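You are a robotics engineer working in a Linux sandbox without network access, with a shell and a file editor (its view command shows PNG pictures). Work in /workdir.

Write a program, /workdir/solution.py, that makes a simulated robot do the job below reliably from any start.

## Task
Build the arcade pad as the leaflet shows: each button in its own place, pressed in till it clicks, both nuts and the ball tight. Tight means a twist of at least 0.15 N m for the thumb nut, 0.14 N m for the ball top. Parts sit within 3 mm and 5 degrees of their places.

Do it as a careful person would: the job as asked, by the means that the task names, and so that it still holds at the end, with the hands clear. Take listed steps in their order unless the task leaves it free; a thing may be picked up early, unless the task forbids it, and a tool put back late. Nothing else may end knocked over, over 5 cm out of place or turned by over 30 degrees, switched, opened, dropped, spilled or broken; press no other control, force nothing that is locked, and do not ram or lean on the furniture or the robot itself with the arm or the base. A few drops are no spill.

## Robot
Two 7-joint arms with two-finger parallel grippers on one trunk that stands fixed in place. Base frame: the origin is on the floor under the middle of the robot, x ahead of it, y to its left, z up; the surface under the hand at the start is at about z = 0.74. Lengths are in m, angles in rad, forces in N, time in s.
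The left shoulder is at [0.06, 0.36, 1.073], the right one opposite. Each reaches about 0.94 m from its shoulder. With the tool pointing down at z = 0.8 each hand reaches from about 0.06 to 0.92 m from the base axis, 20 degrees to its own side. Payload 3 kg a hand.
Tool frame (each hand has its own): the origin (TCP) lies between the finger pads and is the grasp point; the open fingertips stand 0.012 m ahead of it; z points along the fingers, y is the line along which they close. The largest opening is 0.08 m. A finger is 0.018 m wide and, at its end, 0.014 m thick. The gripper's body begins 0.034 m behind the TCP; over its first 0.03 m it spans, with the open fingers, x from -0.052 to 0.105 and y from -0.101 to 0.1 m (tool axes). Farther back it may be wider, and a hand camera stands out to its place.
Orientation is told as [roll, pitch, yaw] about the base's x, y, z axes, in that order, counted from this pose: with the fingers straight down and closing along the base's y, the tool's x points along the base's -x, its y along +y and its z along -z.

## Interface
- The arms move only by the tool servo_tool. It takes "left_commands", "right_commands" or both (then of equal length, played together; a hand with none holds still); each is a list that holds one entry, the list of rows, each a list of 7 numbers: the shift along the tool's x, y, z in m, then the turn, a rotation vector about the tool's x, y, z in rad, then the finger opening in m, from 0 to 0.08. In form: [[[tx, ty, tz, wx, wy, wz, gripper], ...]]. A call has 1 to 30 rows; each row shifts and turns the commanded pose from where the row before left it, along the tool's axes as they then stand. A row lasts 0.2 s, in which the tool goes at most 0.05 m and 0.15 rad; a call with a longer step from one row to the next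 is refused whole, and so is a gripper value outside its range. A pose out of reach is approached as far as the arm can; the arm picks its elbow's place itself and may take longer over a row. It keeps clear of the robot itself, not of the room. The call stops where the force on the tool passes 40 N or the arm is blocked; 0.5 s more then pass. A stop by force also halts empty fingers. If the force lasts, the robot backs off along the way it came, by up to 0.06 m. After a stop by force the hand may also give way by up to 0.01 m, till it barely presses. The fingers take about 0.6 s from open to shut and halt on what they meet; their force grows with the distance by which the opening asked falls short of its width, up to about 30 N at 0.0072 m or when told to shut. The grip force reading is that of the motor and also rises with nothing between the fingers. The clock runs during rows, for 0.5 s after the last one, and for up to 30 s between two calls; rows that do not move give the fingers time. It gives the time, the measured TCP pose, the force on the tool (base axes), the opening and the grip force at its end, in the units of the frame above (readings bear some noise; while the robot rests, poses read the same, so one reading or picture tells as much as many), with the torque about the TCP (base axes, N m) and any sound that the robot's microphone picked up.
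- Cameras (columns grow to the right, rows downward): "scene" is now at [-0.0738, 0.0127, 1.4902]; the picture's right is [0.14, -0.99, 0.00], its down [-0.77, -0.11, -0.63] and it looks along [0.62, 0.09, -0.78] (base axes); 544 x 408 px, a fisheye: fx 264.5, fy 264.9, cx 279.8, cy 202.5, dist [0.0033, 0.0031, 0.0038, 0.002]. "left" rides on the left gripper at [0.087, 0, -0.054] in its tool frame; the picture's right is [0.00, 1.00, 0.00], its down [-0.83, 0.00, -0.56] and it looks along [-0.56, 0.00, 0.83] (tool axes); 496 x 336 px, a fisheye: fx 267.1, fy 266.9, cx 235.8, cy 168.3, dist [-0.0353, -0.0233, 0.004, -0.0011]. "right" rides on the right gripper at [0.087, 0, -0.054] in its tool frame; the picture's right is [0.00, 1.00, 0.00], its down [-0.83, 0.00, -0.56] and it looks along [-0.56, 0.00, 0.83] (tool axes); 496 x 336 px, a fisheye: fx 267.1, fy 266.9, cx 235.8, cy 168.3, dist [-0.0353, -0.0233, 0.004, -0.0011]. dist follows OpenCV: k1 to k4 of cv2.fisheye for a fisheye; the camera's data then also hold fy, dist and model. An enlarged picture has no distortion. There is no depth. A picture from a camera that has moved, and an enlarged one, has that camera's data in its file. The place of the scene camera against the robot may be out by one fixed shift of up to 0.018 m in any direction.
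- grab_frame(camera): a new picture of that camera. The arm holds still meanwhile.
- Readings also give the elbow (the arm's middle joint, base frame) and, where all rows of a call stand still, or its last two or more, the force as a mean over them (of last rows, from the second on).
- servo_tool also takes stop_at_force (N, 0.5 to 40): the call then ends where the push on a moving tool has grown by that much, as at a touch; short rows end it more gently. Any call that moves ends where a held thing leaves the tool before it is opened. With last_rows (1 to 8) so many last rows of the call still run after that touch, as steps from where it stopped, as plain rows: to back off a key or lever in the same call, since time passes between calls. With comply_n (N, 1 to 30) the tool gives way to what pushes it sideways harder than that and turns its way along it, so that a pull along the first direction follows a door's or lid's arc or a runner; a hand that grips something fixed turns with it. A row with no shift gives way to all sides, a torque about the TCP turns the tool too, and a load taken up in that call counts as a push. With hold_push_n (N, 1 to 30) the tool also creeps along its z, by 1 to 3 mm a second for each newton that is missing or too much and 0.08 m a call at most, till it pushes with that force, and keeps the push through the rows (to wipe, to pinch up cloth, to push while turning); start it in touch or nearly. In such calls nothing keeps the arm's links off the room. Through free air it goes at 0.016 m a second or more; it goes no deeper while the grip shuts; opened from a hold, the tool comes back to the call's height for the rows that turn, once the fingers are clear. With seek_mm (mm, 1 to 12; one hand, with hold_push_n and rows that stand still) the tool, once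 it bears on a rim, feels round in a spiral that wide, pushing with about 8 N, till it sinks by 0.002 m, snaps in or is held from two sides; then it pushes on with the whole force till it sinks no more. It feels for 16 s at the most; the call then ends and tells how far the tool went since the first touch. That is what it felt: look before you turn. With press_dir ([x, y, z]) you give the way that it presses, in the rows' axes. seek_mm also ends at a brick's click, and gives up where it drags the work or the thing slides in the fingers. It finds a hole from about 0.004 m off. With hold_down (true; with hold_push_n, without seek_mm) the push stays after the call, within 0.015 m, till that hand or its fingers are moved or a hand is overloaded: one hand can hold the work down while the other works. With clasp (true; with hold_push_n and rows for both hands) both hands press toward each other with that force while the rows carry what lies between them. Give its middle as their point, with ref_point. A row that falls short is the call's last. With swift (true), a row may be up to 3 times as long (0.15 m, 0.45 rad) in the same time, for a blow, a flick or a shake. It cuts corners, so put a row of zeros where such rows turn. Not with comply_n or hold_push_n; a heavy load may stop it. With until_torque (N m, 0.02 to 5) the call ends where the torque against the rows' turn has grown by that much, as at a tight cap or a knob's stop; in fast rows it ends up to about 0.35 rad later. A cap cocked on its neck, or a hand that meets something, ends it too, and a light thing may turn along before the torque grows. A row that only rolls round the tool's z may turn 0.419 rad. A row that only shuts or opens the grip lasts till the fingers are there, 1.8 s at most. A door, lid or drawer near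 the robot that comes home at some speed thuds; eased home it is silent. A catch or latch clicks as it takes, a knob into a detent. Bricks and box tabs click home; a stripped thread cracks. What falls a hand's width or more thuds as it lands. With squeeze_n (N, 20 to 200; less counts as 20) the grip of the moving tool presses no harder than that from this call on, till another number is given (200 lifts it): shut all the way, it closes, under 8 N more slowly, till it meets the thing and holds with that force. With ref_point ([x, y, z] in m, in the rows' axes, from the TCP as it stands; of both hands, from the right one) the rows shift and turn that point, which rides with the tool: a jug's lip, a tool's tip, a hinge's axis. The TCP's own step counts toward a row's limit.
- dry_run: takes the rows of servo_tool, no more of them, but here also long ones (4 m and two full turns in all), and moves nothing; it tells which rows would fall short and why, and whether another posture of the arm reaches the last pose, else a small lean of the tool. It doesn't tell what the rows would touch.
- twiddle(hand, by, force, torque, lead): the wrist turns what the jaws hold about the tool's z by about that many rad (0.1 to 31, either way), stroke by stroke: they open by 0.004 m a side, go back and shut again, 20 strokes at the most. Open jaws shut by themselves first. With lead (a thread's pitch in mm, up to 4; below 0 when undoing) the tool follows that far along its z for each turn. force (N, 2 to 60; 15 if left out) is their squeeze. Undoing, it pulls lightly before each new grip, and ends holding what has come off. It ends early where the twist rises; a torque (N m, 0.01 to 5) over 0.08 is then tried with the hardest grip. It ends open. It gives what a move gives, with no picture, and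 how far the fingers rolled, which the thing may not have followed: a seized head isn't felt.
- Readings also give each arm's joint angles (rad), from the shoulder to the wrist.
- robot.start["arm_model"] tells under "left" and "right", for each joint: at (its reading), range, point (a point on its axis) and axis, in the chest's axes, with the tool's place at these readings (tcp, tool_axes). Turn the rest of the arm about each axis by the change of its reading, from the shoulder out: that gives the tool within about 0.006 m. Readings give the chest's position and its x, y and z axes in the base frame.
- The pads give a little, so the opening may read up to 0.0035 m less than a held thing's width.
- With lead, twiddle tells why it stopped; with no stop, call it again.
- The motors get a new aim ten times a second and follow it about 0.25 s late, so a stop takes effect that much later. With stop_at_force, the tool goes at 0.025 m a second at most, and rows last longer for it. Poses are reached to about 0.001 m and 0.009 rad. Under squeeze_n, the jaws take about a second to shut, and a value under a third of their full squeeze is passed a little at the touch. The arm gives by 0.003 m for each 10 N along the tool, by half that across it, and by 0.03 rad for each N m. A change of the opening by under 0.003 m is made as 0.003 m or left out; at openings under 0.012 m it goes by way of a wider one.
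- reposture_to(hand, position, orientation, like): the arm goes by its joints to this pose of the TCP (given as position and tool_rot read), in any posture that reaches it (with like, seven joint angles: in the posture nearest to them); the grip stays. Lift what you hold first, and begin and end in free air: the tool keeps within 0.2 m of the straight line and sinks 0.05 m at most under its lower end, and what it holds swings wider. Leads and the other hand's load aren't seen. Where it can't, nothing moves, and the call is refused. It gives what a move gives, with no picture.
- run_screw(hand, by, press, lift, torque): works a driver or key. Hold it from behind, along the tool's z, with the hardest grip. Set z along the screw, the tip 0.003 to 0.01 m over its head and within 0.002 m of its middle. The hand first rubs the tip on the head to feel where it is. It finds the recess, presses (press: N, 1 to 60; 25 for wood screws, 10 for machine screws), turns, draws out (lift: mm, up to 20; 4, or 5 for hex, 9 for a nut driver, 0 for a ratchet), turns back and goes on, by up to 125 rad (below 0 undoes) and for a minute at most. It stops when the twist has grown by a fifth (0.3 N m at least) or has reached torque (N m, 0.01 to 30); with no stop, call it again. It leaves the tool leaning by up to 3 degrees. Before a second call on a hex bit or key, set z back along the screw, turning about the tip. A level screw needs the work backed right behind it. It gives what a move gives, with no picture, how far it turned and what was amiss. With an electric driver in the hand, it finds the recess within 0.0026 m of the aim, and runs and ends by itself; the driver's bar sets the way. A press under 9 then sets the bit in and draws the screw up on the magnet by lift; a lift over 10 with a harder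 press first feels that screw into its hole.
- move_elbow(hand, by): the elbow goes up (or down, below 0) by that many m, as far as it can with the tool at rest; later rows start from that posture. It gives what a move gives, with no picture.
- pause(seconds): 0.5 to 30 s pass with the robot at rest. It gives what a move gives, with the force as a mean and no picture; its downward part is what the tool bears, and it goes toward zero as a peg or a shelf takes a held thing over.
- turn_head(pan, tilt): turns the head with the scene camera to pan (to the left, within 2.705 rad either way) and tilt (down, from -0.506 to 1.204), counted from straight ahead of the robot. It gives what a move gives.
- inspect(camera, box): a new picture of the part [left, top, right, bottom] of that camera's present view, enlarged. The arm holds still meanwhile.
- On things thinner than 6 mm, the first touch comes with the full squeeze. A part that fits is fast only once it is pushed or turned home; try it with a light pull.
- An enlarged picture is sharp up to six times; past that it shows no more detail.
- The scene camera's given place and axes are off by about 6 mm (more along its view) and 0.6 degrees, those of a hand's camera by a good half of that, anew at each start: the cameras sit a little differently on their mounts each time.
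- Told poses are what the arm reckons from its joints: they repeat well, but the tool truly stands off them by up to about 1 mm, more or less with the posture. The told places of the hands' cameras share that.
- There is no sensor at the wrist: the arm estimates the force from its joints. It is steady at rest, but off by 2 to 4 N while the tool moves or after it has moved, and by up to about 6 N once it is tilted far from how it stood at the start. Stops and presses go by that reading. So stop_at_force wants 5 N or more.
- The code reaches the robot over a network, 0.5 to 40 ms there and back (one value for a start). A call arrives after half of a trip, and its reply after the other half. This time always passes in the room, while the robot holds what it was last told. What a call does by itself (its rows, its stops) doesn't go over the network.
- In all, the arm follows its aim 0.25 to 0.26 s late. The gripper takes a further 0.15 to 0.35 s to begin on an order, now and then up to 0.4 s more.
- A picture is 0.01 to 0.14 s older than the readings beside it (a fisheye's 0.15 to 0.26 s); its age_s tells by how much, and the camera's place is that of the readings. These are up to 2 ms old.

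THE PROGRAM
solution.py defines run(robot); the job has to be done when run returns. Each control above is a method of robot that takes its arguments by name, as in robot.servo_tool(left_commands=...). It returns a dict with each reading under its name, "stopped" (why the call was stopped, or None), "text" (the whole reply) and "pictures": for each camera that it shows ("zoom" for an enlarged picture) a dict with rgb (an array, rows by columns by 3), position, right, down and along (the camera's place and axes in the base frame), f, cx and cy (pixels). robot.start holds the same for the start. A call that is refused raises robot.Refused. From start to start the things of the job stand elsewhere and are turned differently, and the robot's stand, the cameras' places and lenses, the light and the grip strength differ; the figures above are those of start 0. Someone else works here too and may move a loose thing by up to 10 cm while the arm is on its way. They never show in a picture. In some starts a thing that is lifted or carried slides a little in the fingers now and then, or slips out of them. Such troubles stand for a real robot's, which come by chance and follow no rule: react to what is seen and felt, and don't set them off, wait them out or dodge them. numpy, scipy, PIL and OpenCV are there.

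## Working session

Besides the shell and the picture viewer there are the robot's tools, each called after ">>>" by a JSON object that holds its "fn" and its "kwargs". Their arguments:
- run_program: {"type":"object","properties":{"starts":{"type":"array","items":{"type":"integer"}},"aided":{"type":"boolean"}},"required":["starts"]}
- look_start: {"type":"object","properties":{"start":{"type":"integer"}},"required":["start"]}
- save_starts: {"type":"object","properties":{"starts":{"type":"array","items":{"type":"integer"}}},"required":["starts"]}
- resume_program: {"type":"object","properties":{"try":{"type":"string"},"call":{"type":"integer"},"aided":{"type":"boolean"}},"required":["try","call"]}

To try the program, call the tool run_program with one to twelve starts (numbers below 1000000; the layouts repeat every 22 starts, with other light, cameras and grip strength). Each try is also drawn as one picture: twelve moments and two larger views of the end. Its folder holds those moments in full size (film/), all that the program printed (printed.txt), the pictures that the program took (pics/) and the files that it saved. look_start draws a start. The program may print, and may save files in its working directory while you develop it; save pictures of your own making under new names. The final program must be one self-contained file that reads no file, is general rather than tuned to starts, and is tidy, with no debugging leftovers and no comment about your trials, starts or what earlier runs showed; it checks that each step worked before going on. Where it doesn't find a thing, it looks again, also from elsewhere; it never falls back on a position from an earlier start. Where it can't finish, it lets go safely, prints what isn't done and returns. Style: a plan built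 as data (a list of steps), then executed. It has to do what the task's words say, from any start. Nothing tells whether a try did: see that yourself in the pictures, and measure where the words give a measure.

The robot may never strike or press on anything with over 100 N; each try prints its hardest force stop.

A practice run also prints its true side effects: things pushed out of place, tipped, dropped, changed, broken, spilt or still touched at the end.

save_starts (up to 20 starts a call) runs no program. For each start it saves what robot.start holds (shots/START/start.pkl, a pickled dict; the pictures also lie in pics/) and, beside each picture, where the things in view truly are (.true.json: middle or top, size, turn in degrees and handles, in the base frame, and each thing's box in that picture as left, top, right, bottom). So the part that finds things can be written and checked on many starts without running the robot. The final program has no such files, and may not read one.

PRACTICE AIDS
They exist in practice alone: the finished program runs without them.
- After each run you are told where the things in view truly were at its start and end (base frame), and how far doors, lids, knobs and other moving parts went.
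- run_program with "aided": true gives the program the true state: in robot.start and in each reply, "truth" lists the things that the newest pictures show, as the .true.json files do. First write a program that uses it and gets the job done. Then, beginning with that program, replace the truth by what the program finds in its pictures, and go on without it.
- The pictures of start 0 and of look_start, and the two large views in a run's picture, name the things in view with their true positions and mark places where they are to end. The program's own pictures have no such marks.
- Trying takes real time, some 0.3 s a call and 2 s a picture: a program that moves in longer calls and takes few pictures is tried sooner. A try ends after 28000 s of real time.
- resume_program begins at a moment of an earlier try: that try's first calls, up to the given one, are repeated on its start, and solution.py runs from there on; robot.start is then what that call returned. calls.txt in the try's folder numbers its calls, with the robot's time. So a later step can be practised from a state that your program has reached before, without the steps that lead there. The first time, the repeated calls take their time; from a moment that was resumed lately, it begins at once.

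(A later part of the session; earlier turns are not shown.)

```bash
cd /workdir && cat src/f_bench.py src/g_plan.py
```

```text
# ---------------------------------------------------------------- what stands where

RECOGNISED = 0.45
SURE = 0.6
LEVEL = 0.08    # the tilt under which a part counts as upright
COLOURS = {"red": (2, 12), "orange": (24, 9), "yellow": (48, 9), "brass": (42, 14), "green": (128, 30), "blue": (220, 25)}


def has_colour(name, hue, saturation, brightness):
    if name in COLOURS:
        return saturation > 0.24 and abs(wrap(hue - COLOURS[name][0], 360)) < COLOURS[name][1]
    return saturation < 0.2 and {"white": brightness > 0.9, "grey": brightness > 0.3, "black": brightness < 0.65}[name]


@dataclass(eq=False)
class Part:
    name: str
    kind: Kind
    colour: str
    frame: np.ndarray = None    # where it lies loose; None while it is not known
    seat: np.ndarray = None     # where it sits once built in, in the case's frame
    last_seen: np.ndarray = None

    def lose(self, frame):
        self.frame, self.last_seen = None, frame[:3, 3]


def likeness(views, kind, colour, frame, screens):
    """From 0 to 1: how well the views that show this place agree with such a part (of any colour, if None)."""
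    scores, coloured = [], False
    for view in views:
        rows = view.edges(kind.shape, frame, screens)
        painted = carry(frame, kind.painted[:, :3])
        painted = painted[view.sees(painted, screens)]
        if len(rows) > 20 and (colour is None or len(painted) > len(kind.painted) / 2):
            blur = max(0.7, 0.2 * MM / view.pixel_size(frame[:3, 3]))
            sharp = fit([view], kind.shape, frame, (0.3 * MM,) * 3 + (0,) * 3, (1,), screens).support
            scores.append((view.agreement(rows, frame[None], blur)[0] + sharp) / 2)
            coloured = coloured or colour is None or has_colour(colour, *view.colour(painted))
    return (np.mean(scores) + np.max(scores)) / 2 if coloured else 0.0


def settle(views, kind, frame, screens, within=4 * MM):
    """The exact pose of a part that stands about here."""
    nearest = max(views, key=lambda view: len(view.edges(kind.shape, frame, screens)) / norm(view.eye - frame[:3, 3]))
    frame = search([nearest], kind.shape, frame, plane_steps(within, MM), MM, screens).frame
    slack = (3 * MM, 3 * MM, 0.3 * MM, 0, 0, 0.1 if kind.period or (tilt(frame) > LEVEL and kind is not BALL) else 0)
    return fit(views, kind.shape, frame, slack, (2, 1.2, 0.7), screens).frame


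def shows_colour(views, kind, colour, middle, screens=()):
    """Whether every view that shows this point has the part's colour round it."""
    points = middle + kind.painted[:, :3] * (0.8, 0.8, 0)
    showing = [view for view in views if view.sees(middle[None], screens)[0]]
    shaded = "grey" if colour == "white" else colour
    return bool(showing) and all(has_colour(shaded, *view.colour(points)) for view in showing)


def any_pose(views, kind, spot, steps, screens):
    """The pose of a part that rests, turned in any way, on one of the places that these steps from a spot lead to."""
    axes = [axis for axis in directions(0.12 if kind.period else 0.22) if axis[2] >= np.cos(kind.most_tilt)]
    starts = [kind.tipped(spot, np.arccos(axis[2]), np.arctan2(axis[1], axis[0])) for axis in axes]
    guesses = sorted((search(views, kind.shape, start, steps, 2 * MM, detail=70) for start in starts), key=lambda guess: -guess.support)
    slack = (3 * MM, 3 * MM, 1.5 * MM) + (0.15 if kind.most_tilt else 0,) * 3
    frames = [fit(views, kind.shape, guess.frame, slack, (3, 2, 2, 1.2, 0.7), screens).frame for guess in guesses[:20]]
    if "SHOW" in globals(): print([(round(np.degrees(tilt(f))), round(g.support, 2), round(likeness(views, kind, None, f, screens), 2)) for f, g in zip(frames, guesses)][:SHOW])  #DBG

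    def merit(frame):
        sunk = kind.tipped(spot, tilt(frame))[2, 3] + steps[:, 2].min() - frame[2, 3] > 2.2 * MM
        return likeness(views, kind, None, frame, screens) - sunk

    frame = max(frames, key=merit)
    if kind is BALL:
        return ball_by_hole(views, carry(frame, UP * BALL.waist * MM), spot[2, 3], screens)
    standing = settle(views, kind, upright(*frame[:2, 3], spot[2, 3], heading(frame)), screens)
    if tilt(frame) < 0.25 and merit(standing) > merit(frame) - 0.05:
        return standing
    return frame if kind.period else pose(frame[:3, 3], axis_turn(frame[:3, 2]))


def ball_by_hole(views, centre, surface, screens):
    """The ball's pose with its hole at the dark spot that the views show, or else on the side that they do not show."""
    spots = [(np.inf, None)]
    for view in views:
        ways = directions(0.06)
        ways = ways[(ways @ unit(view.eye - centre) > 0.3) & view.sees(centre + ways * BALL.radius * MM, screens)]
        if len(ways):
            red = sample(view.image, view.project(centre + ways * BALL.waist * MM))[:, 0]
            near, around = (np.average(np.tile(red, (len(ways), 1)), 1, ways @ ways.T > np.cos(angle)) for angle in (0.12, 0.45))
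            spots.append(((near / around).min(), ways[(near / around).argmin()]))
    darkness, hole = min(spots, key=lambda spot: spot[0])
    log("   hole", darkness, hole, (centre[2] - surface) * 1000)  #DBG
    if darkness > 0.84:
        on_its_flat = centre[2] - surface < (BALL.waist + 0.5) * MM
        unseen = unit(sum(unit(centre - view.eye) for view in views) * (1, 1, 0))
        hole = -UP if on_its_flat else unit(unseen - 0.7 * UP)
    return pose(centre + hole * BALL.waist * MM, axis_turn(-hole))


@dataclass
class Bench:
    parts: list
    case: np.ndarray = None
    furniture: dict = field(default_factory=dict)
    area: tuple = None      # the corners of the part of the table on which the kit was laid out

    @property
    def table(self):
        return self.case[2, 3] - CASE_HEIGHT

    @property
    def fixtures(self):
        return [(CASE_BODY, self.case), *self.furniture.items()]

    def loose(self, but=None):
        return [part for part in self.parts if part.frame is not None and part is not but]

    def built_on(self, case, but=None):
        return [(part.kind.shape, case @ part.seat) for part in self.parts if part.seat is not None and part is not but]

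    def built(self, but=None):
        return self.built_on(self.case, but)

    def screens(self, but=None):
        """All that stands on the table, as (shape, pose) pairs."""
        return self.fixtures + self.built(but) + [(part.kind.shape, part.frame) for part in self.loose(but)]

    def obstacles(self, but=None):
        return [] if self.case is None else [(TABLE, self.case), *self.screens(but)]

    def surface(self, point):
        """The height of the case's top, if the point is over that, or else the table's."""
        over_case = CASE_BODY.distance(carry(inverse(self.case), point) * (1, 1, 0)) < MM
        return self.case[2, 3] if over_case else self.table

    def inset(self, point):
        """How far the point is inside the area on which the kit was laid out."""
        return min(*(point[:2] - self.area[0]), *(self.area[1] - point[:2]))

    def missing(self):
        return [part for part in self.parts if part.frame is None and part.seat is None]

    def place_case(self, frame):
        """Notes where the case stands now; its height is known better from before."""
        self.case = upright(*frame[:2, 3], (frame if self.case is None else self.case)[2, 3], heading(frame))

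    def note_layout(self, views):
        places = [self.case[:2, 3], *(part.frame[:2, 3] for part in self.loose())]
        self.area = np.min(places, axis=0), np.max(places, axis=0)
        for part in self.loose():
            if part.kind is WASHER:
                self.note_stand(views, part.frame)
            if part.kind is PLATE:
                self.furniture[RACK] = raised(part.frame, -PLATE.rest * MM)

    def note_leaflet(self, view):
        guess = self.case @ pose((0.24, 0, 4 * MM - CASE_HEIGHT), turn(y=-LEAFLET_LEAN))
        steps = [(x, y, 0, 0, 0, yaw) for x, y, yaw in product(span(0.08, 0.005), span(0.22, 0.005), span(0.3, 0.03))]
        guess = search([view], LEAFLET, guess, steps, 0.005).frame
        self.furniture[LEAFLET] = fit([view], LEAFLET, guess, (0.01, 0.01, MM, 0, 0, 0.05), (6, 4, 2)).frame

    def note_stand(self, views, washer):
        views = [view for view in views if view.sees(washer[None, :3, 3])[0]]
        guesses = [upright(*washer[:2, 3], self.table, yaw) for yaw in np.arange(0, np.pi, 0.03)]
        self.furniture[STAND] = max(guesses, key=lambda guess: sum(
            view.agreement(STAND_TOP.rows, guess[None], 1.5)[0] for view in views))

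    def hints(self, views, kind, colours, levels, least):
        """Vacant places for upright parts of this kind with their feet at these heights, the likeliest first."""
        yaws = np.arange(0, kind.period, 0.05) if kind.period else [0.0]
        hints, places = [], []
        for view, level in product(views, levels):
            plan = Plan(view, (*self.case[:2, 3], level + kind.outline[0, 2]), 0.72, 1.5 * MM, self.fixtures)
            for score, frame in plan.scan(kind.outline, yaws, 30):
                seen = view.colour(carry(frame, kind.painted[:, :3]))
                if (score > least and any(has_colour(colour, *seen) for colour in colours) and self.is_vacant(kind, frame)
                        and level + kind.outline[0, 2] < self.surface(frame[:3, 3]) + 45 * MM):
                    hints.append((score, frame))
        for _, frame in sorted(hints, key=lambda hint: -hint[0]):
            if all(norm(frame[:2, 3] - other[:2, 3]) > 5 * MM for other in places):
                places.append(frame)
        return places

    def traces(self, views, part):
        """Spots near which the views show something like this part, upright or not."""
        kind, screens, traces = part.kind, self.screens(), []
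        levels = [self.table, self.table + (kind.radius * MM - kind.outline[0, 2] if kind.lying else kind.rest * MM)]
        if part.last_seen is not None and CASE_BODY.distance(carry(inverse(self.case), part.last_seen) * (1, 1, 0)) < 60 * MM:
            levels += [level + CASE_HEIGHT for level in levels]
        for frame in self.hints(views, kind, [part.colour], levels, 0.15):
            if (all(norm(frame[:2, 3] - trace[:2, 3]) > 18 * MM for trace in traces)
                    and shows_colour(views, kind, part.colour, carry(frame, UP * (kind.outline[0, 2] - MM)), screens)):
                traces.append(upright(*frame[:2, 3], self.surface(frame[:3, 3]), heading(frame)))
        return traces

    def place_near(self, views, part, spot):
        """Gives the part its pose if these close views show it near the spot."""
        kind, screens = part.kind, self.screens(part)
        lifts = np.arange(0, max(6, kind.rest) + 2, 3) if spot[2, 3] < self.table + MM else np.arange(-18, 19, 3)
        steps = np.array(list(product(span(26, 2), span(26, 2), lifts))) * MM
        middles = spot[:3, 3] + steps + UP * min(kind.height / 2, kind.radius) * MM
        likely = [room > 3 * MM and shows_colour(views, kind, part.colour, middle) for middle, room in zip(middles, self.room_at(middles))]
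        if not any(likely):
            return
        frame = any_pose(views, kind, spot, steps[likely], screens)
        rating = likeness(views, kind, part.colour, frame, screens)
        keep(kind.shape, frame, screens)  #DBG
        log("   examined", part.name, spot[:3, 3] * 1000, frame[:3, 3] * 1000, np.degrees(tilt(frame)), np.degrees(heading(frame)), rating)  #DBG
        if rating > SURE:
            part.frame = upright(*frame[:2, 3], max(frame[2, 3], self.table), heading(frame)) if tilt(frame) < LEVEL else frame

    def confirm(self, views):
        """Takes those parts for lost that are not where these views should show them."""
        for part in self.loose():
            kind, screens = part.kind, self.screens(part)
            showing = [view for view in views if norm(view.eye - part.frame[:3, 3]) < 0.4
                       and view.sees(carry(part.frame, kind.outline[:, :3]), screens).all()]
            if showing and likeness(showing, kind, None, settle(showing, kind, part.frame, screens), screens) < RECOGNISED:
                log("   gone", part.name, part.frame[:3, 3] * 1000)  #DBG
                part.lose(part.frame)

    def identify(self, views):
        """Gives a place to each missing part that the views show as it is laid out."""
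        missing = self.missing()
        spots, offers = [], {}
        for kind in dict.fromkeys(part.kind for part in missing):
            wanted = [part for part in missing if part.kind is kind]
            for frame in self.hints(views, kind, [part.colour for part in wanted], [self.table + kind.rest * MM], 0.25)[:8 + 2 * len(wanted)]:
                near = [view for view in views if view.sees(raised(frame, kind.outline[0, 2])[None, :3, 3], self.fixtures)[0]]
                if not near:
                    continue
                frame = settle(near, kind, frame, self.fixtures)
                rating = {colour: likeness(near, kind, colour, frame, self.fixtures) for colour in {part.colour for part in wanted}}
                if max(rating.values()) < RECOGNISED:
                    continue
                spot = next((i for i, other in enumerate(spots) if norm(other - frame[:2, 3]) < 25 * MM), len(spots))
                spots[spot:spot + 1] = spots[spot:spot + 1] or [frame[:2, 3]]
                for part in wanted:
                    if rating[part.colour] > offers.get((part, spot), (RECOGNISED,))[0]:
                        offers[part, spot] = rating[part.colour], frame
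        scores = [[offers.get((part, spot), (0,))[0] for spot in range(len(spots))] for part in missing]
        for row, spot in zip(*linear_sum_assignment(np.reshape(scores, (len(missing), len(spots))), maximize=True)):
            missing[row].frame = offers.get((missing[row], spot), (0, None))[1]
        if len(missing)>15: self.scores=np.array(scores)  #DBG
        if 0 < len(self.missing()) < len(missing):
            self.identify(views)

    def room_at(self, points):
        """The distance of each point from the nearest part."""
        placed = self.built() + [(part.kind.shape, part.frame) for part in self.loose()]
        return np.min([np.ones(len(points)), *(shape.distance(carry(inverse(frame), points)) for shape, frame in placed)], axis=0)

    def is_vacant(self, kind, frame):
        return self.room_at(carry(frame, np.outer(np.linspace(-10, kind.height + 10, 6), UP * MM))).min() > 5 * MM


# ---------------------------------------------------------------- choosing hands, grasps and ways

HOVER = 60 * MM
LEANS = (0, -0.1, 0.1, -0.2, 0.2, 0.3, -0.3, -0.45, 0.45, 0.6)
FINE_LEANS = sorted(np.arange(-8, 18) * 0.05, key=abs)
ALL_LEANS = span(np.pi, 0.1)
RELAY_EFFORT = 1.0
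LYING_EFFORT = 8.0
CRAMPED_EFFORT = 4.5


@dataclass
class Grasp:
    hold: np.ndarray    # the part's pose in the tool frame
    opening: float
    effort: float


@dataclass
class Transfer:
    """One way to take a part from one pose to another."""
    effort: float
    hand: Hand = None
    part: Part = None
    grasp: Grasp = None
    source: np.ndarray = None
    turn: np.ndarray = None     # of the part at its goal
    spot: np.ndarray = None     # the goal, if that is a place on the table


def easiest(transfers):
    return min([Transfer(np.inf), *transfers], key=lambda transfer: transfer.effort)


def gaps(points, obstacles):
    """The least distance of the points from each obstacle; exact for those that are near."""
    middle = points.mean(0)
    extent = norm(points - middle).max() + 0.05
    local = [(shape, inverse(frame)) for shape, frame in obstacles]
    return np.array([shape.distance(carry(back, points)).min() for shape, back in local
                     if shape.distance(carry(back, middle[None]))[0] < extent] + [0.05])


def strain(hand, tool, opening, obstacles, rise):
    """How awkward a pose is to come down to from `rise` above; infinite where it is impossible."""
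    inward = tool[:3, 2] @ unit((hand.shoulder - tool[:3, 3]) * (1, 1, 0))
    if abs(tool[2, 1]) > 0.1 or tool[2, 2] > -np.cos(1.12) or inward > 0.58:
        return np.inf
    spare = min(hand.spare_reach(tool), hand.spare_reach(raised(tool, rise)))
    swing = hand.yaw(tool) - hand.bearing(tool[:3, 3])
    if spare < 2 * MM or abs(swing - hand.mid_twist) > 2.5:
        return np.inf
    room = gaps(hand.skin(tool, opening), obstacles)
    if room.min() < 0.5 * MM:
        return np.inf
    stretch = np.exp(-spare / (20 * MM)) + 4 * np.exp(-spare / (4 * MM))
    snags = sum(norm(difference(snag, tool) * (20, 20, 20, 1, 1, 1)) < 0.5 for snag in hand.snags)
    return 3 * np.exp(-room / (4 * MM)).sum() + stretch + 0.08 * abs(swing) + 3 * snags


def opening_for(kind, play=2.5):
    return (kind.width + 2 * play) * MM


def best_turn(hand, kind, grasp, frame, obstacles, seated=False):
    """The effort and the turn with which the hand best meets a part in this pose."""
    low, rise, opening = (kind.release * MM, kind.stations[0] * MM, opening_for(kind)) if seated else (0, HOVER, grasp.opening)
    first = 0 if kind.period or tilt(frame) > LEVEL else hand.bearing(frame[:3, 3]) - heading(frame)
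    spins = [upright(0, 0, 0, first + yaw) for yaw in np.arange(0, 6.28, kind.period or np.pi / 12)]
    options = [(strain(hand, raised(frame @ spin @ inverse(grasp.hold), low), opening, obstacles, rise), spin) for spin in spins]
    return min(options, key=lambda option: option[0])


def grasp_of(kind, bite, play, effort, lean=0.0, yaw=0.0, height=0.0):
    tool = tool_pose(UP * (height or kind.waist) * MM, yaw, lean) @ pose((0, 0, bite * MM - FINGERTIP))
    return Grasp(inverse(tool), opening_for(kind, play), effort)


def grasps(kind, seated, cramped):
    """The ways to hold a part; cramped ones open less wide, grip nearer the tips and lean more."""
    leans = [lean for lean in (FINE_LEANS if cramped else LEANS) if not seated or -0.25 < lean < 0.35]
    styles = ((kind.bite, 3.5, 0.5), (3, 3.5, 1.5), (kind.least_bite, 3.5, 3)) if cramped else ((kind.bite, 7, 0),)
    yaws = np.arange(6) * np.pi / 12 if kind is LEVER else [0.0]
    for (bite, play, effort), lean, yaw in product(styles, [0] if seated and kind.threaded else leans, yaws):
        yield grasp_of(kind, bite, play, effort + (4 if seated else 2) * abs(lean), lean, yaw)


def plan_transfer(hands, bench, part, start, goal, seated, cramped=False):
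    kind, obstacles = part.kind, bench.obstacles(part)
    best = Transfer(np.inf)
    for grasp, hand in product(grasps(kind, seated, cramped), hands):
        if grasp.effort < best.effort:
            taking, first = best_turn(hand, kind, grasp, start, obstacles)
            if grasp.effort + taking < best.effort:
                putting, last = best_turn(hand, kind, grasp, goal, obstacles, seated)
                effort = grasp.effort + taking + putting
                best = easiest([best, Transfer(effort, hand, part, grasp, start @ first, last, None if seated else goal)])
    return best


def free_spots(bench, part, appeal, count):
    """Roomy places on the table, some way apart, ranked also by the appeal of their positions."""
    low, high = bench.area + np.outer((1, -1), (1, 1)) * max(0, part.kind.radius - 17) * MM
    points = np.array([(x, y, bench.table + 10 * MM) for x, y in product(*map(np.arange, low, high, (0.01, 0.01)))])
    room = np.min([shape.distance(carry(inverse(frame), points)) for shape, frame in bench.screens(part)], axis=0)
    room -= part.kind.radius * MM
    merit = np.where(room > 15 * MM, np.minimum(room, 50 * MM) + [appeal(point) for point in points], -np.inf)
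    spots = []
    while len(spots) < count and merit.max() > -np.inf:
        best = points[merit.argmax()]
        spots.append(upright(*best[:2], bench.table))
        merit[norm(points - best) < 50 * MM] = -np.inf
    return spots


def middle_spots(hands, bench, part):
    """Free places that both hands reach, or as nearly so as there are."""
    return free_spots(bench, part, lambda point: -0.5 * max(0.7, *(norm(point - hand.shoulder) for hand in hands)), 3)


def plan_delivery(hands, bench, part, seat):
    """The first transfer of the easiest way to the seat: straight there, or by a place on the table."""
    best = Transfer(np.inf)
    for cramped in (False, True):
        best = easiest([best, plan_transfer(hands, bench, part, part.frame, seat, True, cramped)])
        if best.effort > 2.5 * RELAY_EFFORT and not part.kind.rest and tilt(part.frame) < LEVEL:
            for spot in middle_spots(hands, bench, part):
                first = plan_transfer(hands, bench, part, part.frame, spot, False, cramped)
                if first.effort + RELAY_EFFORT < best.effort:
                    first.effort += RELAY_EFFORT + plan_transfer(hands, bench, part, spot, seat, True).effort
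                    best = easiest([best, first])
        if best.effort < CRAMPED_EFFORT:
            break
    return best


def best_rest(hand, kind, grasp, spots, obstacles):
    """The effort and the pose with which a held part is best set down: upright, or else on its side."""
    rests = [(0, 0, 0), (0.2, 0, 1.5)]
    if kind.lying:
        rests += [(kind.lying + more, gap * MM, LYING_EFFORT + 5 * more + 0.5 * gap) for more, gap in product((0, 0.15, 0.3), (0, 6))]
    options = [(np.inf, None)]
    for spot, (slant, gap, extra), way in product(spots, rests, (-1, 1)):
        if extra < min(options, key=lambda option: option[0])[0]:
            spot = raised(upright(*spot[:3, 3], hand.bearing(spot[:3, 3])), max(0, kind.bite + 1 - kind.waist) * MM)
            frame = raised(kind.tipped(spot, slant * way), gap)
            effort, spin = best_turn(hand, kind, grasp, frame, obstacles)
            options.append((effort + extra + 0.2 * way, frame @ spin))
    return min(options, key=lambda option: option[0])


def plan_righting(hands, bench, part):
    """A transfer that stands a toppled part up, or lays it so that the next one can."""
    kind, obstacles, best = part.kind, bench.obstacles(part), Transfer(np.inf)
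    height = kind.hub if tilt(part.frame) > 2 else kind.waist
    for hand in hands:
        spots = free_spots(bench, part, lambda point: (min(0.05, bench.inset(point)) - abs(norm(point - hand.shoulder) - 0.68)) / 2, 3)
        for (bite, play, effort), lean in product(((6, 6, 0), (3.5, 4, 1), (kind.least_bite, 3.5, 4)), ALL_LEANS):
            grasp = grasp_of(kind, bite, play, effort, lean, height=height)
            taking, spin = best_turn(hand, kind, grasp, part.frame, obstacles)
            if effort + taking < best.effort:
                putting, goal = best_rest(hand, kind, grasp, spots, obstacles)
                best = easiest([best, Transfer(effort + taking + putting, hand, part, grasp, part.frame @ spin, np.eye(4), goal)])
    return best


def plan_slide(hands, bench, part):
    """The shift after which a hemmed-in part is best taken, with nothing in its way; None if there is none."""
    kind, obstacles, place = part.kind, bench.obstacles(part), part.kind.middle(part.frame)
    surface, rack = bench.surface(place), bench.furniture.get(RACK, np.eye(4))
    on_rack = tilt(part.frame) < LEVEL and norm(place - rack[:3, 3] - UP * kind.rest * MM) < 20 * MM and place[2] > surface + 10 * MM
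    start = part.frame if on_rack else upright(*place[:2], surface, heading(part.frame))
    grasp = grasp_of(kind, kind.bite if on_rack else kind.least_bite, 3.5, 0)
    rim = carry(start, kind.outline[:, :3])
    tightest = min(gaps(rim, obstacles).min(), MM) - MM
    options = [(np.inf, None)]
    for angle in heading(start) + np.arange(8) * np.pi / 4:
        for distance in np.cumsum(np.linspace(3, 14, 16)) * MM:
            shift = turn(z=angle)[:, 0] * distance
            end = nudged(start, shift)
            if (gaps(rim + shift, obstacles).min() < tightest or bench.surface(end[:3, 3]) != surface
                    or (on_rack and norm((end - rack)[:2, 3]) > 16 * MM)):
                break
            effort = min(best_turn(hand, kind, grasp, end, obstacles)[0] for hand in hands)
            lack = max(0, kind.radius * MM - bench.inset(end[:3, 3]))
            if tilt(part.frame) > LEVEL:
                lack += 2 * (0.05 - gaps(rim + shift, bench.screens(part)).min())
            options.append((effort + 30 * distance + 60 * lack, shift))
    return min(options, key=lambda option: option[0])[1]


def plan_clearing(hands, bench, part, seat):
    """A transfer that takes a neighbour away which keeps the hands from the part."""
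    def apart(other):
        return norm(other.frame[:2, 3] - part.frame[:2, 3])

    def blocks(other):
        rest = replace(bench, parts=[kept for kept in bench.parts if kept is not other])
        return plan_delivery(hands, rest, part, seat).effort < np.inf

    near = sorted((other for other in bench.loose(part) if apart(other) < 0.2 and not other.kind.rest), key=apart)[:3]
    for other in sorted(near, key=blocks, reverse=True):
        spots = free_spots(bench, other, lambda point: min(0.25, norm(point - part.frame[:3, 3]))
                           - max(0.7, min(norm(point - hand.shoulder) for hand in hands)) - 0.05 * norm(point - seat[:3, 3]), 3)
        transfer = easiest(plan_transfer(hands, bench, other, other.frame, spot, False, True) for spot in spots)
        if transfer.part:
            return transfer
    return Transfer(np.inf)


def plan_route(hand, target, obstacles):
    """Up, across and down, at the lowest height at which the hand and its load are clear."""
    load = np.zeros((0, 3))
    if hand.load:
        radius, height = hand.load.kind.radius, hand.load.kind.height
        load = carry(hand.hold, Block((-radius, -radius, 0), (radius, radius, height)).skin(12 * MM))
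    opening = max(hand.width, hand.opening)
    lowest = min(hand.tool[2, 3], target[2, 3])
    for height in lowest + np.arange(0, 0.3, 0.015):
        ends = [hand.drawn_in(raised(end, max(0, height - end[2, 3]))) for end in (hand.tool, target)]
        ways = [ends[0], *hand.path(*ends, 0.025)]
        if all(gaps(np.vstack([hand.skin(way, opening), carry(way, load)]), obstacles).min() > 18 * MM for way in ways):
            break
    return [*ends, target]
```

```bash
cd /workdir && cat src/h_job.py
```

```text
# ---------------------------------------------------------------- the work

TABLE_HEIGHT = 0.74
SURVEY = ((0.16, 0.04, 0.3), (-0.07, 0.04, 0.4), (-0.07, 0.36, 0.4), (0.15, 0.34, 0.4))
SECOND_SURVEY = ((0.05, 0.2, 0.2), (-0.15, 0.2, 0.3), (0.0, 0.52, 0.3), (0.2, 0.2, 0.1))
CASE_SLACK = (3 * MM, 3 * MM, 2 * MM, 0.003, 0.003, 0.01)
REACHES = (1.5, 1, 0.6, 0.4)
PROBES = ((0, 0), (1.2, 0), (-1.2, 0), (0, 1.2), (0, -1.2), (2.2, 0), (-2.2, 0))
TIGHTENING_TORQUE = 0.2
THREAD_PITCH = 1.0
PROUD = 1.8 * MM
ATTEMPTS = 6


@dataclass
class Step:
    name: str
    kind: Kind
    colour: str
    place: tuple            # x, y and z of the seat in the case's frame, mm
    fasten: object          # the method of Job that makes it fast


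class Job:
    def __init__(self, robot, plan):
        self.hands = [Hand(robot, "right"), Hand(robot, "left")]
        self.bench = Bench([Part(step.name, step.kind, step.colour) for step in plan])
        self.hand = self.hands[0]   # the one at work; the other one waits at its home
        self.part = None            # the one last picked up

    # ---- moving about

    def travel(self, hand, target):
        if hand is not self.hand:
            self.travel(self.hand, self.hand.home)
            self.hand = hand
        hand.raise_elbow()
        *over, target = plan_route(hand, target, self.bench.obstacles())
        hand.move(*over)
        hand.raise_elbow()
        hand.move(target, stride=0.02)

    def view_of(self, hand, point, distance, half_width, yaw=0.0, lean=0.3):
        for farther in np.arange(6) * 0.03:
            tool = hand.aimed_at(point, distance + farther, yaw, lean)
            if gaps(hand.skin(tool, WIDE_OPEN), self.bench.obstacles()).min() > 20 * MM:
                break
        self.travel(hand, tool)
        return hand.look(point, half_width)

    def nearest_hand(self, point):
        return min(self.hands, key=lambda hand: norm(point - hand.shoulder))

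    # ---- finding things

    def prepare(self):
        """Finds the case, sets both cameras right on it, and finds the parts."""
        bench, views, heights = self.bench, [], []
        self.hands[1].move(self.hands[1].home)
        self.find_case(self.hand)
        for hand in self.hands:
            self.travel(hand, hand.aimed_at(bench.case[:3, 3], 0.265))
            bench.case = hand.calibrate(bench.case)
            heights.append(bench.case[2, 3])
            log("calibrated", hand.name, bench.case[:3, 3] * 1000, hand.camera_error[:3, 3] * 1000)  #DBG
            views += self.survey(hand, SURVEY)
        bench.case = upright(*bench.case[:2, 3], np.mean(heights), heading(bench.case))
        bench.note_leaflet(self.view_of(self.hand, carry(bench.case, (0.33, 0, 0.05)), 0.42, 0.3, lean=-0.45))
        bench.identify(views)
        if bench.missing():
            log("missing", [part.name for part in self.bench.missing()])  #DBG
            views += [view for hand in self.hands for view in self.survey(hand, SECOND_SURVEY)]
            for part in bench.parts:
                part.frame = None
            bench.identify(views)
        bench.note_layout(views)

    def find_case(self, hand):
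        level = TABLE_HEIGHT + CASE_HEIGHT
        for y, yaws in product((0.05, 0.2, -0.1), (span(0.2, 0.02), span(np.pi, 0.02))):
            point = np.array([0.68, y, level])
            view = self.view_of(hand, point, 0.36, 0.3, lean=0.2)
            for _, guess in Plan(view, point, 0.4, 3 * MM).scan(CASE_FACE.rows, yaws, 2):
                found = sight_case(view, guess, self.bench.built_on)
                log("case?", found.frame[:3, 3] * 1000, heading(found.frame), found.support)  #DBG
                if found.support > 0.65:
                    self.bench.place_case(found.frame)
                    return
        raise Trouble("the case is not to be seen")

    def survey(self, hand, stations):
        return [self.view_of(hand, carry(self.bench.case, (x, y * hand.side, -CASE_HEIGHT)), 0.32, 0.3, lean=lean)
                for x, y, lean in stations]

    def examine(self, part, trace):
        """Looks closely from three sides for a part that may lie near this pose, turned in any way."""
        middle = trace[:3, 3] + UP * 10 * MM
        hand = self.nearest_hand(middle)
        views = [self.view_of(hand, middle, 0.22, part.kind.frame_size + 30 * MM, hand.bearing(middle) + hand.handed * swing, lean)
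                 for swing, lean in ((0.6, 0.1), (-0.9, 0.45), (-2.3, 0))]
        self.bench.place_near(views, part, trace)

    def sweeps(self, part):
        """Sets of views in which to seek a part: round the place where it was last seen, then all over."""
        if part.last_seen is not None:
            near = np.r_[part.last_seen[:2], self.bench.table]
            hand = self.nearest_hand(near)
            yield [self.view_of(hand, near, 0.3, 0.25, hand.bearing(near) + hand.handed * swing, 0.3) for swing in (0.4, -1.9)]
        for stations, hand in product((SURVEY, SECOND_SURVEY), sorted(self.hands, key=lambda hand: hand is not self.hand)):
            yield self.survey(hand, stations)

    def look_for(self, part):
        for views in self.sweeps(part):
            self.bench.confirm(views)
            traces = [trace for trace in self.bench.traces(views, part) if self.nearest_hand(trace[:3, 3]).may_reach(trace[:3, 3])]
            log("   traces", part.name, [np.round(trace[:3, 3] * 1000).tolist() for trace in traces], part.last_seen)  #DBG
            for trace in traces[:3]:
                self.examine(part, trace)
                if part.frame is not None:
                    return
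        raise Trouble(f"the {part.name} is not to be seen")

    def find_again(self, part, frame):
        """Finds a part that has just been left about here."""
        part.lose(frame)
        middle = part.kind.middle(frame)
        self.examine(part, upright(*middle[:2], self.bench.surface(middle), heading(frame)))
        if part.frame is None:
            self.look_for(part)

    def see_case(self, hand, point, screens=()):
        """The case's pose as the hand's camera sees it from where it is."""
        bench = self.bench
        view, screens = hand.look(point, 0.13), [*bench.built(), *screens]
        found = fit([view], CASE, bench.case, CASE_SLACK, (2, 1.2, 0.8, 0.5), screens)
        if found.support < 0.6:
            steps = [(*shift, 0, 0, yaw) for shift in plane_steps(12 * MM, MM) for yaw in span(0.04, 0.008)]
            guess = search([view], CASE, bench.case, steps, MM, screens).frame
            found = max(found, fit([view], CASE, guess, CASE_SLACK, (2, 1.2, 0.8, 0.5), screens), key=lambda f: f.support)
        keep(CASE, found.frame, screens)  #DBG
        log("   case", difference(found.frame, bench.case) * 1000, found.support, found.count)  #DBG
        if found.support < 0.45:
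            self.find_case(hand)
            raise Trouble("the case has moved")
        bench.place_case(found.frame)
        return found.frame

    def see_load(self, hand):
        """Measures how the held part sits in the fingers; gives its pose."""
        kind, screens = hand.load.kind, self.bench.built()
        view = hand.look(kind.middle(hand.tool @ hand.hold), kind.frame_size)
        expected, spin = hand.tool @ hand.hold, 0.05 if kind.period else 0
        found = fit([view], kind.shape, expected, (2 * MM, 2 * MM, 0.1 * MM, 0.002, 0.002, spin), REACHES, screens)
        log("   load", hand.tool[:3, :3].T @ difference(found.frame, expected)[:3] * 1000, found.support, found.count)  #DBG
        if found.support < 0.85:
            sway = 0 if kind is BALL else 0.05
            across, hinge, along = hand.tool[:3, :3].T
            steps = [(*(across * x + along * z), *hinge * angle)
                     for x, z, angle in product(span(8 * MM, MM), span(10 * MM, MM), span(6, 1) * sway)]
            guesses = expected, search([view], kind.shape, expected, steps, MM, screens).frame
            slid = max((fit([view], kind.shape, guess, (2 * MM, 2 * MM, 2 * MM, sway, sway, spin), REACHES, screens)
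                        for guess in guesses), key=lambda option: option.support)
            log("   slid?", np.ravel(difference(slid.frame, expected).reshape(2, 3) @ hand.tool[:3, :3]) * 1000, slid.support)  #DBG
            found = slid if slid.support > found.support + 0.1 else found
        keep(kind.shape, found.frame, screens)  #DBG
        if found.support < 0.45:
            raise Trouble(f"the {hand.load.name} does not sit right in the fingers")
        hand.hold = inverse(hand.tool) @ found.frame
        return found.frame

    def see_seated(self, part):
        """The part's pose relative to its seat, or None where it is not there."""
        hand, kind, seat = self.hand, part.kind, part.seat
        frame = self.see_case(hand, carry(self.bench.case, seat[:3, 3])) @ seat
        view = hand.look(kind.middle(frame), kind.frame_size)
        screens = [(CASE_BODY, frame @ inverse(seat)), *self.bench.built(part)] if kind is not LEVER else []
        guess = search([view], kind.shape, frame, np.outer(np.arange(-1, kind.entered + 1, 0.5), UP * MM), MM, screens).frame
        slack = (0.5 * MM, 0.5 * MM, 2 * MM, 0.004, 0.004, 0.02 if kind.period else 0)
        found = fit([view], kind.shape, guess, slack, REACHES, screens)
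        keep(kind.shape, found.frame, screens)  #DBG
        log("   seated", part.name, difference(found.frame, frame) * 1000, found.support, found.count)  #DBG
        offset = inverse(frame) @ found.frame
        return offset if found.support > 0.5 and norm(offset[:2, 3]) < 2.5 * MM else None

    def height_of(self, part):
        offset = self.see_seated(part)
        if offset is None:
            raise Trouble(f"the {part.name} is not in its place")
        return offset[2, 3]

    # ---- handling

    def pick_up(self, transfer):
        hand, part, kind, bench = transfer.hand, transfer.part, transfer.part.kind, self.bench
        hand.opening, tool_in_part = transfer.grasp.opening, inverse(transfer.grasp.hold)
        hand.snags.append(transfer.source @ tool_in_part)
        self.travel(hand, raised(hand.snags[-1], HOVER))
        view = hand.look(kind.middle(transfer.source), kind.frame_size + 3 * MM)
        frame = settle([view], kind, transfer.source, bench.screens(part))
        part.lose(frame)
        rating = likeness([view], kind, None, frame, bench.screens())
        keep(kind.shape, frame, bench.screens())  #DBG
        log("   pick", difference(frame, transfer.source) * 1000, rating)  #DBG
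        if rating < RECOGNISED:
            raise Trouble(f"the {part.name} has been moved")
        tool = frame @ tool_in_part
        hand.move(raised(tool, HOVER - 15 * MM), stride=5 * MM)
        on_surface = carry(tool, UP * FINGERTIP)[2] < bench.surface(frame[:3, 3]) + 1.5 * MM
        hand.feel(raised(tool, 8 * MM), stride=4 * MM, force=8)
        if not hand.stopped:
            hand.feel(raised(tool, -4 * MM * on_surface), stride=(1 if on_surface else 4) * MM, force=5 if on_surface else 8)
        if hand.tool[2, 3] > tool[2, 3] + 2 * MM:
            log("   blocked", difference(hand.tool, tool) * 1000, hand.force, hand.reply[hand.name + "_moment"], hand.elbow, hand.reply[hand.name + "_joint angles"])  #DBG
            raise Trouble(f"something is in the way at the {part.name}")
        hold = inverse(hand.tool) @ frame
        hand.grip(0)
        log("   grip", hand.width * 1000, difference(hand.tool, tool) * 1000)  #DBG
        if not -7 < hand.width / MM - kind.width < 1.5:
            raise Trouble(f"the {part.name} is not between the fingers")
        hand.snags.pop()
        self.part = hand.load = part
        hand.hold = nudged(hold, (0, -carry(hold, UP * kind.waist * MM)[1], 0))
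        hand.move(raised(tool, HOVER), stride=0.012)

    def slide_clear(self, part):
        """Draws a part along under the fingertips, to where the fingers fit in beside it; tells whether it could."""
        kind, obstacles, shift = part.kind, self.bench.obstacles(part), plan_slide(self.hands, self.bench, part)
        if shift is None:
            return False
        top = kind.middle(part.frame) + UP * MM * (kind.radius if kind.lying and tilt(part.frame) > LEVEL else kind.height / 2)
        options = []
        for hand, yaw, lean in product(self.hands, np.arange(4) * np.pi / 2, (0, -0.3, 0.3)):
            tool = tool_pose(top + UP * FINGERTIP, heading(part.frame) + yaw, lean)
            efforts = [strain(hand, raised(end, 3 * MM), 0, obstacles, HOVER) for end in (tool, nudged(tool, shift))]
            options.append((sum(efforts) + 4 * abs(lean), hand, tool))
        effort, hand, tool = min(options, key=lambda option: option[0])
        if effort == np.inf:
            return False
        hand.opening = 0
        self.travel(hand, raised(tool, HOVER))
        hand.move(raised(tool, 15 * MM), stride=0.012)
        if not hand.feel(raised(tool, -10 * MM)):
            hand.play(hand.still(5) + hand.rows([nudged(hand.tool, shift)], max(MM, norm(shift) / 22)), hold_push_n=6)
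        hand.move(raised(hand.tool, 15 * MM), stride=5 * MM)
        hand.back_off(HOVER - 15 * MM)
        hand.grip(WIDE_OPEN)
        log("   slid", part.frame[:3, 3] * 1000, shift * 1000)  #DBG
        self.find_again(part, nudged(part.frame, shift))
        return True

    def let_go(self, hand, seated=False):
        hand.grip(opening_for(hand.load.kind, 2.5 if seated else 5))
        hand.load = None
        hand.move(raised(hand.tool, HOVER - 15 * MM), stride=0.012)

    def put_down(self, hand, goal):
        part = hand.load
        self.travel(hand, raised(goal @ inverse(hand.hold), 30 * MM))
        self.see_load(hand)
        hand.feel(raised(goal @ inverse(hand.hold), -4 * MM), stride=2 * MM, force=6)
        frame = hand.tool @ hand.hold
        log("   down", difference(frame, goal) * 1000, np.degrees(tilt(goal)))  #DBG
        self.let_go(hand)
        part.frame = upright(*frame[:2, 3], self.bench.table, heading(frame)) if tilt(frame) < LEVEL else frame

    def put_aside(self, hand):
        """Sets the held part down on the table, as near by as there is room."""
        bench, part = self.bench, hand.load
        spots = free_spots(bench, part, lambda point: -0.2 * norm(point - hand.tool[:3, 3]), 6)
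        _, goal = best_rest(hand, part.kind, Grasp(hand.hold, opening_for(part.kind, 5), 0), spots, bench.obstacles())
        if goal is None:
            raise Trouble(f"there is no room to put the {part.name} down")
        self.put_down(hand, goal)

    def put_in(self, hand, seat):
        """Lines the held part up over its seat and guides it in, feeling round if it meets a rim."""
        bench, kind = self.bench, hand.load.kind
        high, low = kind.stations

        def tool_at(height, aside=(0, 0)):
            return raised(case @ seat, height * MM) @ inverse(hand.hold) @ pose((aside[0] * MM, aside[1] * MM, 0))

        def measure():
            frame = self.see_load(hand)
            seen = self.see_case(hand, carry(bench.case, seat[:3, 3]), [(kind.shape, frame)])
            log("   off", difference(frame, seen @ seat) * 1000)  #DBG
            return seen

        case = bench.case
        self.travel(hand, tool_at(high))
        case = measure()
        if kind.threaded and tilt(tool_at(0) @ pose(rotation=FINGERS_DOWN)) > 0.04:
            raise Trouble(f"the {hand.load.name} is askew in the fingers")
        hand.feel(tool_at(high - 3), tool_at(low), stride=3 * MM, force=8)
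        for aside in PROBES:
            case = measure()
            hand.feel(tool_at(low - 2, aside), tool_at(kind.release, aside), force=7)
            height = (hand.tool @ hand.hold - case @ seat)[2, 3] / MM
            log("   in", aside, height, hand.force, hand.stopped[:40])  #DBG
            if height < kind.entered:
                return
            hand.move(tool_at(max(low, height + 3)), stride=2 * MM)
        raise Trouble(f"the {hand.load.name} does not go in")

    def attend(self, part):
        """Brings an empty hand over a part that is in its seat, as if it had just let go of it."""
        frame, obstacles = self.bench.case @ part.seat, self.bench.obstacles(part)
        options = [(*best_turn(hand, part.kind, grasp, frame, obstacles, True), hand, grasp)
                   for hand, grasp in product(self.hands, grasps(part.kind, True, False))]
        _, spin, hand, grasp = min(options, key=lambda option: option[0] + option[3].effort)
        hand.opening, hand.hold = grasp.opening, inverse(spin @ inverse(grasp.hold))
        self.travel(hand, raised(frame @ inverse(hand.hold), HOVER))

    # ---- fastening

    def leave(self, part):
        if self.hand.load:
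            self.let_go(self.hand, seated=True)

    def screw_tight(self, part):
        hand, kind, tries_at_bottom = self.hand, part.kind, 0
        straight = tool_pose(UP * (kind.waist * MM + FINGERTIP - kind.bite * MM), hand.yaw(hand.tool) - heading(self.bench.case))

        def tool_at(height):
            return raised(self.bench.case @ part.seat @ straight, height)

        for _ in range(10):
            if not hand.load:
                height = self.height_of(part)
                tries_at_bottom += height < 0.8 * MM
                if height < 1.2 * MM and tries_at_bottom >= 3:
                    break
                hand.move(tool_at(25 * MM), tool_at(max(0, height)), stride=6 * MM)
            hand.call("twiddle", hand=hand.name, by=31, force=15, torque=TIGHTENING_TORQUE, lead=THREAD_PITCH)
            log("   twiddle", difference(hand.tool, tool_at(0))[:3] * 1000, hand.reply.get("fingers rolled"), hand.reply.get("strokes"), hand.twist)  #DBG
            tries_at_bottom = 3 if "torque asked" in hand.stopped else tries_at_bottom
            hand.load, hand.opening = None, opening_for(kind, 6)
            hand.unwind()
            hand.move(pose(hand.tool[:3, 3], tool_at(0)[:3, :3]), tool_at(35 * MM), stride=8 * MM)
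        else:
            raise Trouble(f"the {part.name} does not get tight")
        if kind is NUT:
            hand.move(tool_at(25 * MM), tool_at(0), stride=6 * MM)
            hand.grip(0)
            hand.roll(1.2, 0.12)
            hand.grip(opening_for(kind, 6))
            hand.move(raised(hand.tool, 35 * MM), stride=8 * MM)

    def click_in(self, part):
        hand = self.hand
        self.leave(part)
        self.height_of(part)
        top = carry(self.bench.case @ part.seat, UP * part.kind.height * MM)
        touch = pose(top - hand.tool[:3, 2] * FINGERTIP, hand.tool[:3, :3])
        hand.grip(0)
        hand.move(raised(touch, 10 * MM), stride=0.012)
        for force in (27, 35):
            if not self.clicked():
                hand.feel(raised(touch, -25 * MM), stride=2 * MM, force=force)
                log("   press", difference(hand.tool, touch)[:3] * 1000, hand.force)  #DBG
                hand.move(raised(touch, 10 * MM), stride=0.012)
        hand.opening = opening_for(part.kind, 7)
        hand.move(raised(touch, 30 * MM), stride=8 * MM)
        if not self.clicked():
            raise Trouble(f"the {part.name} does not click")

    def clicked(self):
        return any("snap" in sound for hand in self.hands for sound in hand.sounds)

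    # ---- the steps

    def deliver(self, step, seat):
        """Brings a part for this step into its seat; the hand still holds it then."""
        bench, hands = self.bench, self.hands
        for _ in range(9):
            fitting = [part for part in bench.parts if part.name == step.name and part.seat is None]
            if all(part.frame is None for part in fitting):
                self.look_for(fitting[0])
            fitting, goal = [part for part in fitting if part.frame is not None], bench.case @ seat
            transfer = easiest(plan_delivery(hands, bench, part, goal) for part in fitting)
            toppled = [part for part in fitting if tilt(part.frame) > LEVEL and not step.kind.rest]
            if transfer.part is None:
                transfer = easiest(plan_righting(hands, bench, part) for part in toppled)
            if transfer.part is None and any(self.slide_clear(part) for part in (fitting if step.kind.rest else toppled)):
                continue
            if transfer.part is None:
                transfer = easiest(plan_clearing(hands, bench, part, goal) for part in fitting)
            if transfer.part is None:
                break
            log(transfer.part.name, transfer.hand.name, "effort", transfer.effort, "lean", np.arctan2(transfer.grasp.hold[0, 2], -transfer.grasp.hold[2, 2]), "from", transfer.source[:2, 3], "relay" if transfer.spot is not None else "")  #DBG
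            self.pick_up(transfer)
            if transfer.spot is None:
                self.put_in(transfer.hand, seat @ transfer.turn)
                transfer.part.seat = seat
                return
            self.put_down(transfer.hand, transfer.spot @ transfer.turn)
            if tilt(transfer.source) > LEVEL:
                self.find_again(transfer.part, transfer.part.frame)
        raise Trouble(f"no hand can bring the {step.name} to its place")

    def recover(self, step, seat):
        """Frees the working hand after a mishap and finds what has got lost; tells whether the seat is taken."""
        hand, part = self.hand, self.part
        hand.play(hand.still(3))
        if hand.load and (part.seat is not None or hand.width < (part.kind.width - 7) * MM):
            hand.load.lose(hand.tool)
            hand.load = None
        if not hand.load:
            hand.grip(hand.width + 10 * MM)
        hand.back_off(HOVER)
        if hand.load:
            self.put_aside(hand)
            self.find_again(part, part.frame)
        if part and part.frame is None and part.name == step.name:
            if part.seat is not None or norm((part.last_seen - carry(self.bench.case, seat[:3, 3]))[:2]) < 30 * MM:
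                part.seat = seat
                self.attend(part)
                offset = self.see_seated(part)
                if offset is not None and offset[2, 3] < (PROUD if step.fasten is Job.leave else part.kind.entered * MM):
                    return True
                part.seat = None
                part.lose(self.hand.tool)
        for lost in self.bench.missing():
            if lost.last_seen is not None:
                with suppress(Trouble):
                    self.look_for(lost)
        return False

    def carry_out(self, step):
        seat, self.part = pose(np.array(step.place) * MM), None
        for hand in self.hands:
            hand.sounds.clear()
        for attempt in range(ATTEMPTS):
            dump(self)  #DBG
            try:
                if not attempt or not self.recover(step, seat):
                    self.deliver(step, seat)
                step.fasten(self, self.part)
                if self.height_of(self.part) > PROUD:
                    raise Trouble(f"the {step.name} stands proud of its place")
                return
            except Trouble as trouble:
                reason = trouble
                log("TROUBLE", trouble)  #DBG
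        raise reason

    def withdraw(self):
        """Leaves both hands empty and clear of the work."""
        for action in (lambda: self.hand.load and self.put_aside(self.hand), lambda: self.travel(self.hand, self.hand.home)):
            try:
                action()
            except Trouble as trouble:
                print("While withdrawing:", trouble)


# ---------------------------------------------------------------- the leaflet

PLAN = [
    Step("lever unit", LEVER, "grey", (*LEVER_AT, -20.2), Job.leave),
    Step("lever plate", PLATE, "grey", (*LEVER_AT, 0), Job.leave),
    *(Step("thumb nut", NUT, "brass", (*stud, 5), Job.screw_tight) for stud in STUDS),
    *(Step(f"small {colour} button", SMALL_BUTTON, colour, (*hole, -20), Job.click_in)
      for colour, hole in zip(("white", "white", "orange"), SMALL_HOLES)),
    *(Step(f"large {colour} button", LARGE_BUTTON, colour, (*hole, -20), Job.click_in)
      for colour, hole in zip(("red", "red", "yellow", "yellow", "green", "green", "blue", "blue"), LARGE_HOLES)),
    Step("shaft sleeve", SLEEVE, "red", (*LEVER_AT, 0), Job.leave),
    Step("dust washer", WASHER, "black", (*LEVER_AT, 5), Job.leave),
    Step("ball top", BALL, "red", (*LEVER_AT, 40.3), Job.screw_tight),
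]


def run(robot):
    job, done = Job(robot, PLAN), 0
    try:
        job.prepare()
        for step in PLAN:
            job.carry_out(step)
            done += 1
        print("The arcade pad is built.")
    except Trouble as trouble:
        print(f"Stopped, as {trouble}. Not done:", ", ".join(step.name for step in PLAN[done:]))
    job.withdraw()
```

```bash
cd /workdir && cat dev.py e13.py t16.py t29.py; cat final.sh mk.sh build.sh show.sh; ls runs | tail -20
```

```text
import pickle, glob, json, time
def base_job(robot,i):
    class R0: start=pickle.load(open(f'/workdir/shots/{i}/start.pkl','rb'))
    job=Job(R0,PLAN)
    for h in job.hands: h.robot=robot; h.note(robot.start); h.opening=min(.08,h.width)
    return job
def restored(robot,i,f):
    job=base_job(robot,i); S=pickle.load(open(f,'rb')); b=job.bench
    for p,(a,c,d) in zip(b.parts,S['parts']): p.frame,p.seat,p.last_seen=a,c,d
    b.case,b.area=S['case'],S['area']; b.furniture={globals()[k]:v for k,v in S['furniture'].items()}
    for h,(m,e) in zip(job.hands,S['hands']):
        h.mount,h.camera_error=m,e
        if h.name==S['hand']: job.hand=h
    return job
def from_keep(robot,i,run):
    job=base_job(robot,i); b=job.bench; w=pickle.load(open('/workdir/worlds.pkl','rb'))[i]
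    K=pickle.load(open(f'/workdir/runs/{run}/keep.pkl','rb'))
    F=sorted(glob.glob(f'/workdir/runs/{run}/pics/*zoom.json'),key=lambda f:int(f.split('/')[-1].split('_')[0]))
    for h in job.hands:
        n=max(k for k in K if K[k]['hand']==h.name); told=told_frame(json.load(open(F[n-1])))
        h.camera_error=inverse(told)@K[n]['frame']; h.mount=inverse(K[n]['tool'])@told
    b.case=upright(*w['case'][:3,3],heading(w['case'])); b.furniture={LEAFLET:w['leaflet'],STAND:w['stand'],RACK:upright(*w['frames'][1][:2,3],b.table,heading(w['frames'][1]))}
    P=[f[:2,3] for f in w['frames']]; b.area=np.min(P,0),np.max(P,0)
    for p,f in zip(b.parts,w['frames']): p.frame=f
    return job
# practice: open the fingers myself at a random moment of a carry, then let the recovery work
import random
def go(job,steps):
    for step in steps:
        log('=====',step.name); DROP['n']=None; DROP['armed']=True
        try: job.carry_out(step)
        except Trouble as e:
            log('FAILED',e); job.withdraw()
    job.withdraw(); dump(job)
DROP={}
def run(robot):
    random.seed(int(abs(robot.start['left_position'][0])*1e5)+SEED)
    old=Hand.play
    def play(self,rows,**o):
        if self.load and DROP.get('armed') and not o:
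            if DROP['n'] is None: DROP['n']=random.randint(2,6) if random.random()<.6 else random.randint(9,24)
            if DROP['n']<len(rows):
                DROP['armed']=False; old(self,rows[:DROP['n']])
                log('DROP',self.load.name,self.tool[:3,3]*1000)
                old(self,[[0,0,0,0,0,0,self.width+.008]]*3); old(self,self.still(6))
                self.stopped='let go for practice'; return False
            DROP['n']-=len(rows)
        return old(self,rows,**o)
    Hand.play=play
    job=Job(robot,PLAN); job.prepare()
    go(job,PLAN[:3]+[PLAN[6],PLAN[9]]+PLAN[15:])
SEED=0
from util import *
import sys
def view_of(run,n):
    K=pickle.load(open(f'runs/{run}/keep.pkl','rb'))
    F=sorted(glob.glob(f'/workdir/runs/{run}/pics/*zoom.png'),key=lambda f:int(f.split('/')[-1].split('_')[0]))
    m=n if n in K else max(K); err=inverse(told_frame(load(F[m-1])))@K[m]['frame']; p=load(F[n-1])
    return View(p,told_frame(p)@err,[(Shape(PALM,*finger_blocks(K[n]['width'])),K[n]['tool'])] if n in K else []),K.get(n)
def ortho(v,mid,z,half=.09,g=.0003,yaw=0):
    a=span(half,g); P=np.dstack(np.meshgrid(a,a,0.))[...,[1,0,2]]*(-1,-1,1)
    P=P@turn(z=yaw).T+(*mid,z)
    im=np.ascontiguousarray(sample(v.rgb,v.project(P)))
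    for k in range(0,len(a),int(round(.01/g))): im[k,::4]=(0,255,0); im[::4,k]=(0,255,0)
    return im
if __name__=='__main__':
    v,_=view_of('020_start10',33); v2,_=view_of('020_start10',31)
    sheet([ortho(v,(.675,.381),.7395+.014,.08,1/3000,np.radians(-3)),ortho(v,(.675,.381),.7395+.004,.08,1/3000,np.radians(-3)),ortho(v2,(.675,.381),.7395+.004,.08,1/3000,np.radians(-3))],3)
import re,sys
for run in sys.argv[1:]:
    print('##',run); out=[]
    for l in open(f'runs/{run}/log.txt'):
        n=re.match(r'\[(\d+)s #(\d+)\]',l); 
        if not n: continue
        t=l[n.end():].strip(); x=None
        if t.startswith('====='): x=f'\n[{n[1]} #{n[2]}] {t[6:]}:'
        elif t.startswith('DROP'): x='DROP@'+str(round(float(t.split()[-1].strip(']') or t.split()[-2])))
        elif t.startswith('TROUBLE'): x=f'#{n[2]}<'+re.sub(r'the |left |right |hand |lever |small |large ','',t[8:])[:28]+'>' if 'practice' not in t else None
        elif t.startswith('FAILED'): x='FAILED'
        elif t.startswith('examined'):
            v=re.findall(r'-?[\d.]+',t[t.rindex(']'):]); x=f'ex{float(v[0]):.0f}/{v[2]}' if float(v[2])>.45 else '.'
        elif t.startswith('gone'): x='gone:'+t.split()[2]
        elif t.startswith('slid '): x='slide'
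        elif ' effort ' in t: x='e'+t.split('effort ')[1].split()[0]+('r' if 'relay' in t else '')
        if x: out.append(x)
    s=' '.join(out); s=re.sub(r'(\. ){3,}',lambda m:f'.x{len(m[0])//2} ',s); print('\n'.join(l[:330] for l in s.split('\n')))
cd /workdir; sh build.sh; grep -v '#DBG' lib.py > solution.py
cd /workdir; sh build.sh; cat lib.py dev.py $1 > solution.py
cd /workdir; cat src/[a-z]_*.py > lib.py
cut -c1-${3:-150} /workdir/runs/$1/log.txt | grep -aE "${2:-.}"
022_start6
023_start6
024_start6
025_start6
026_start6
027_start6
028_start22
028_start23
028_start24
028_start25
028_start26
028_start30
028_start31
028_start32
029_start0
029_start10
029_start2
029_start3
029_start5
029_start7
```

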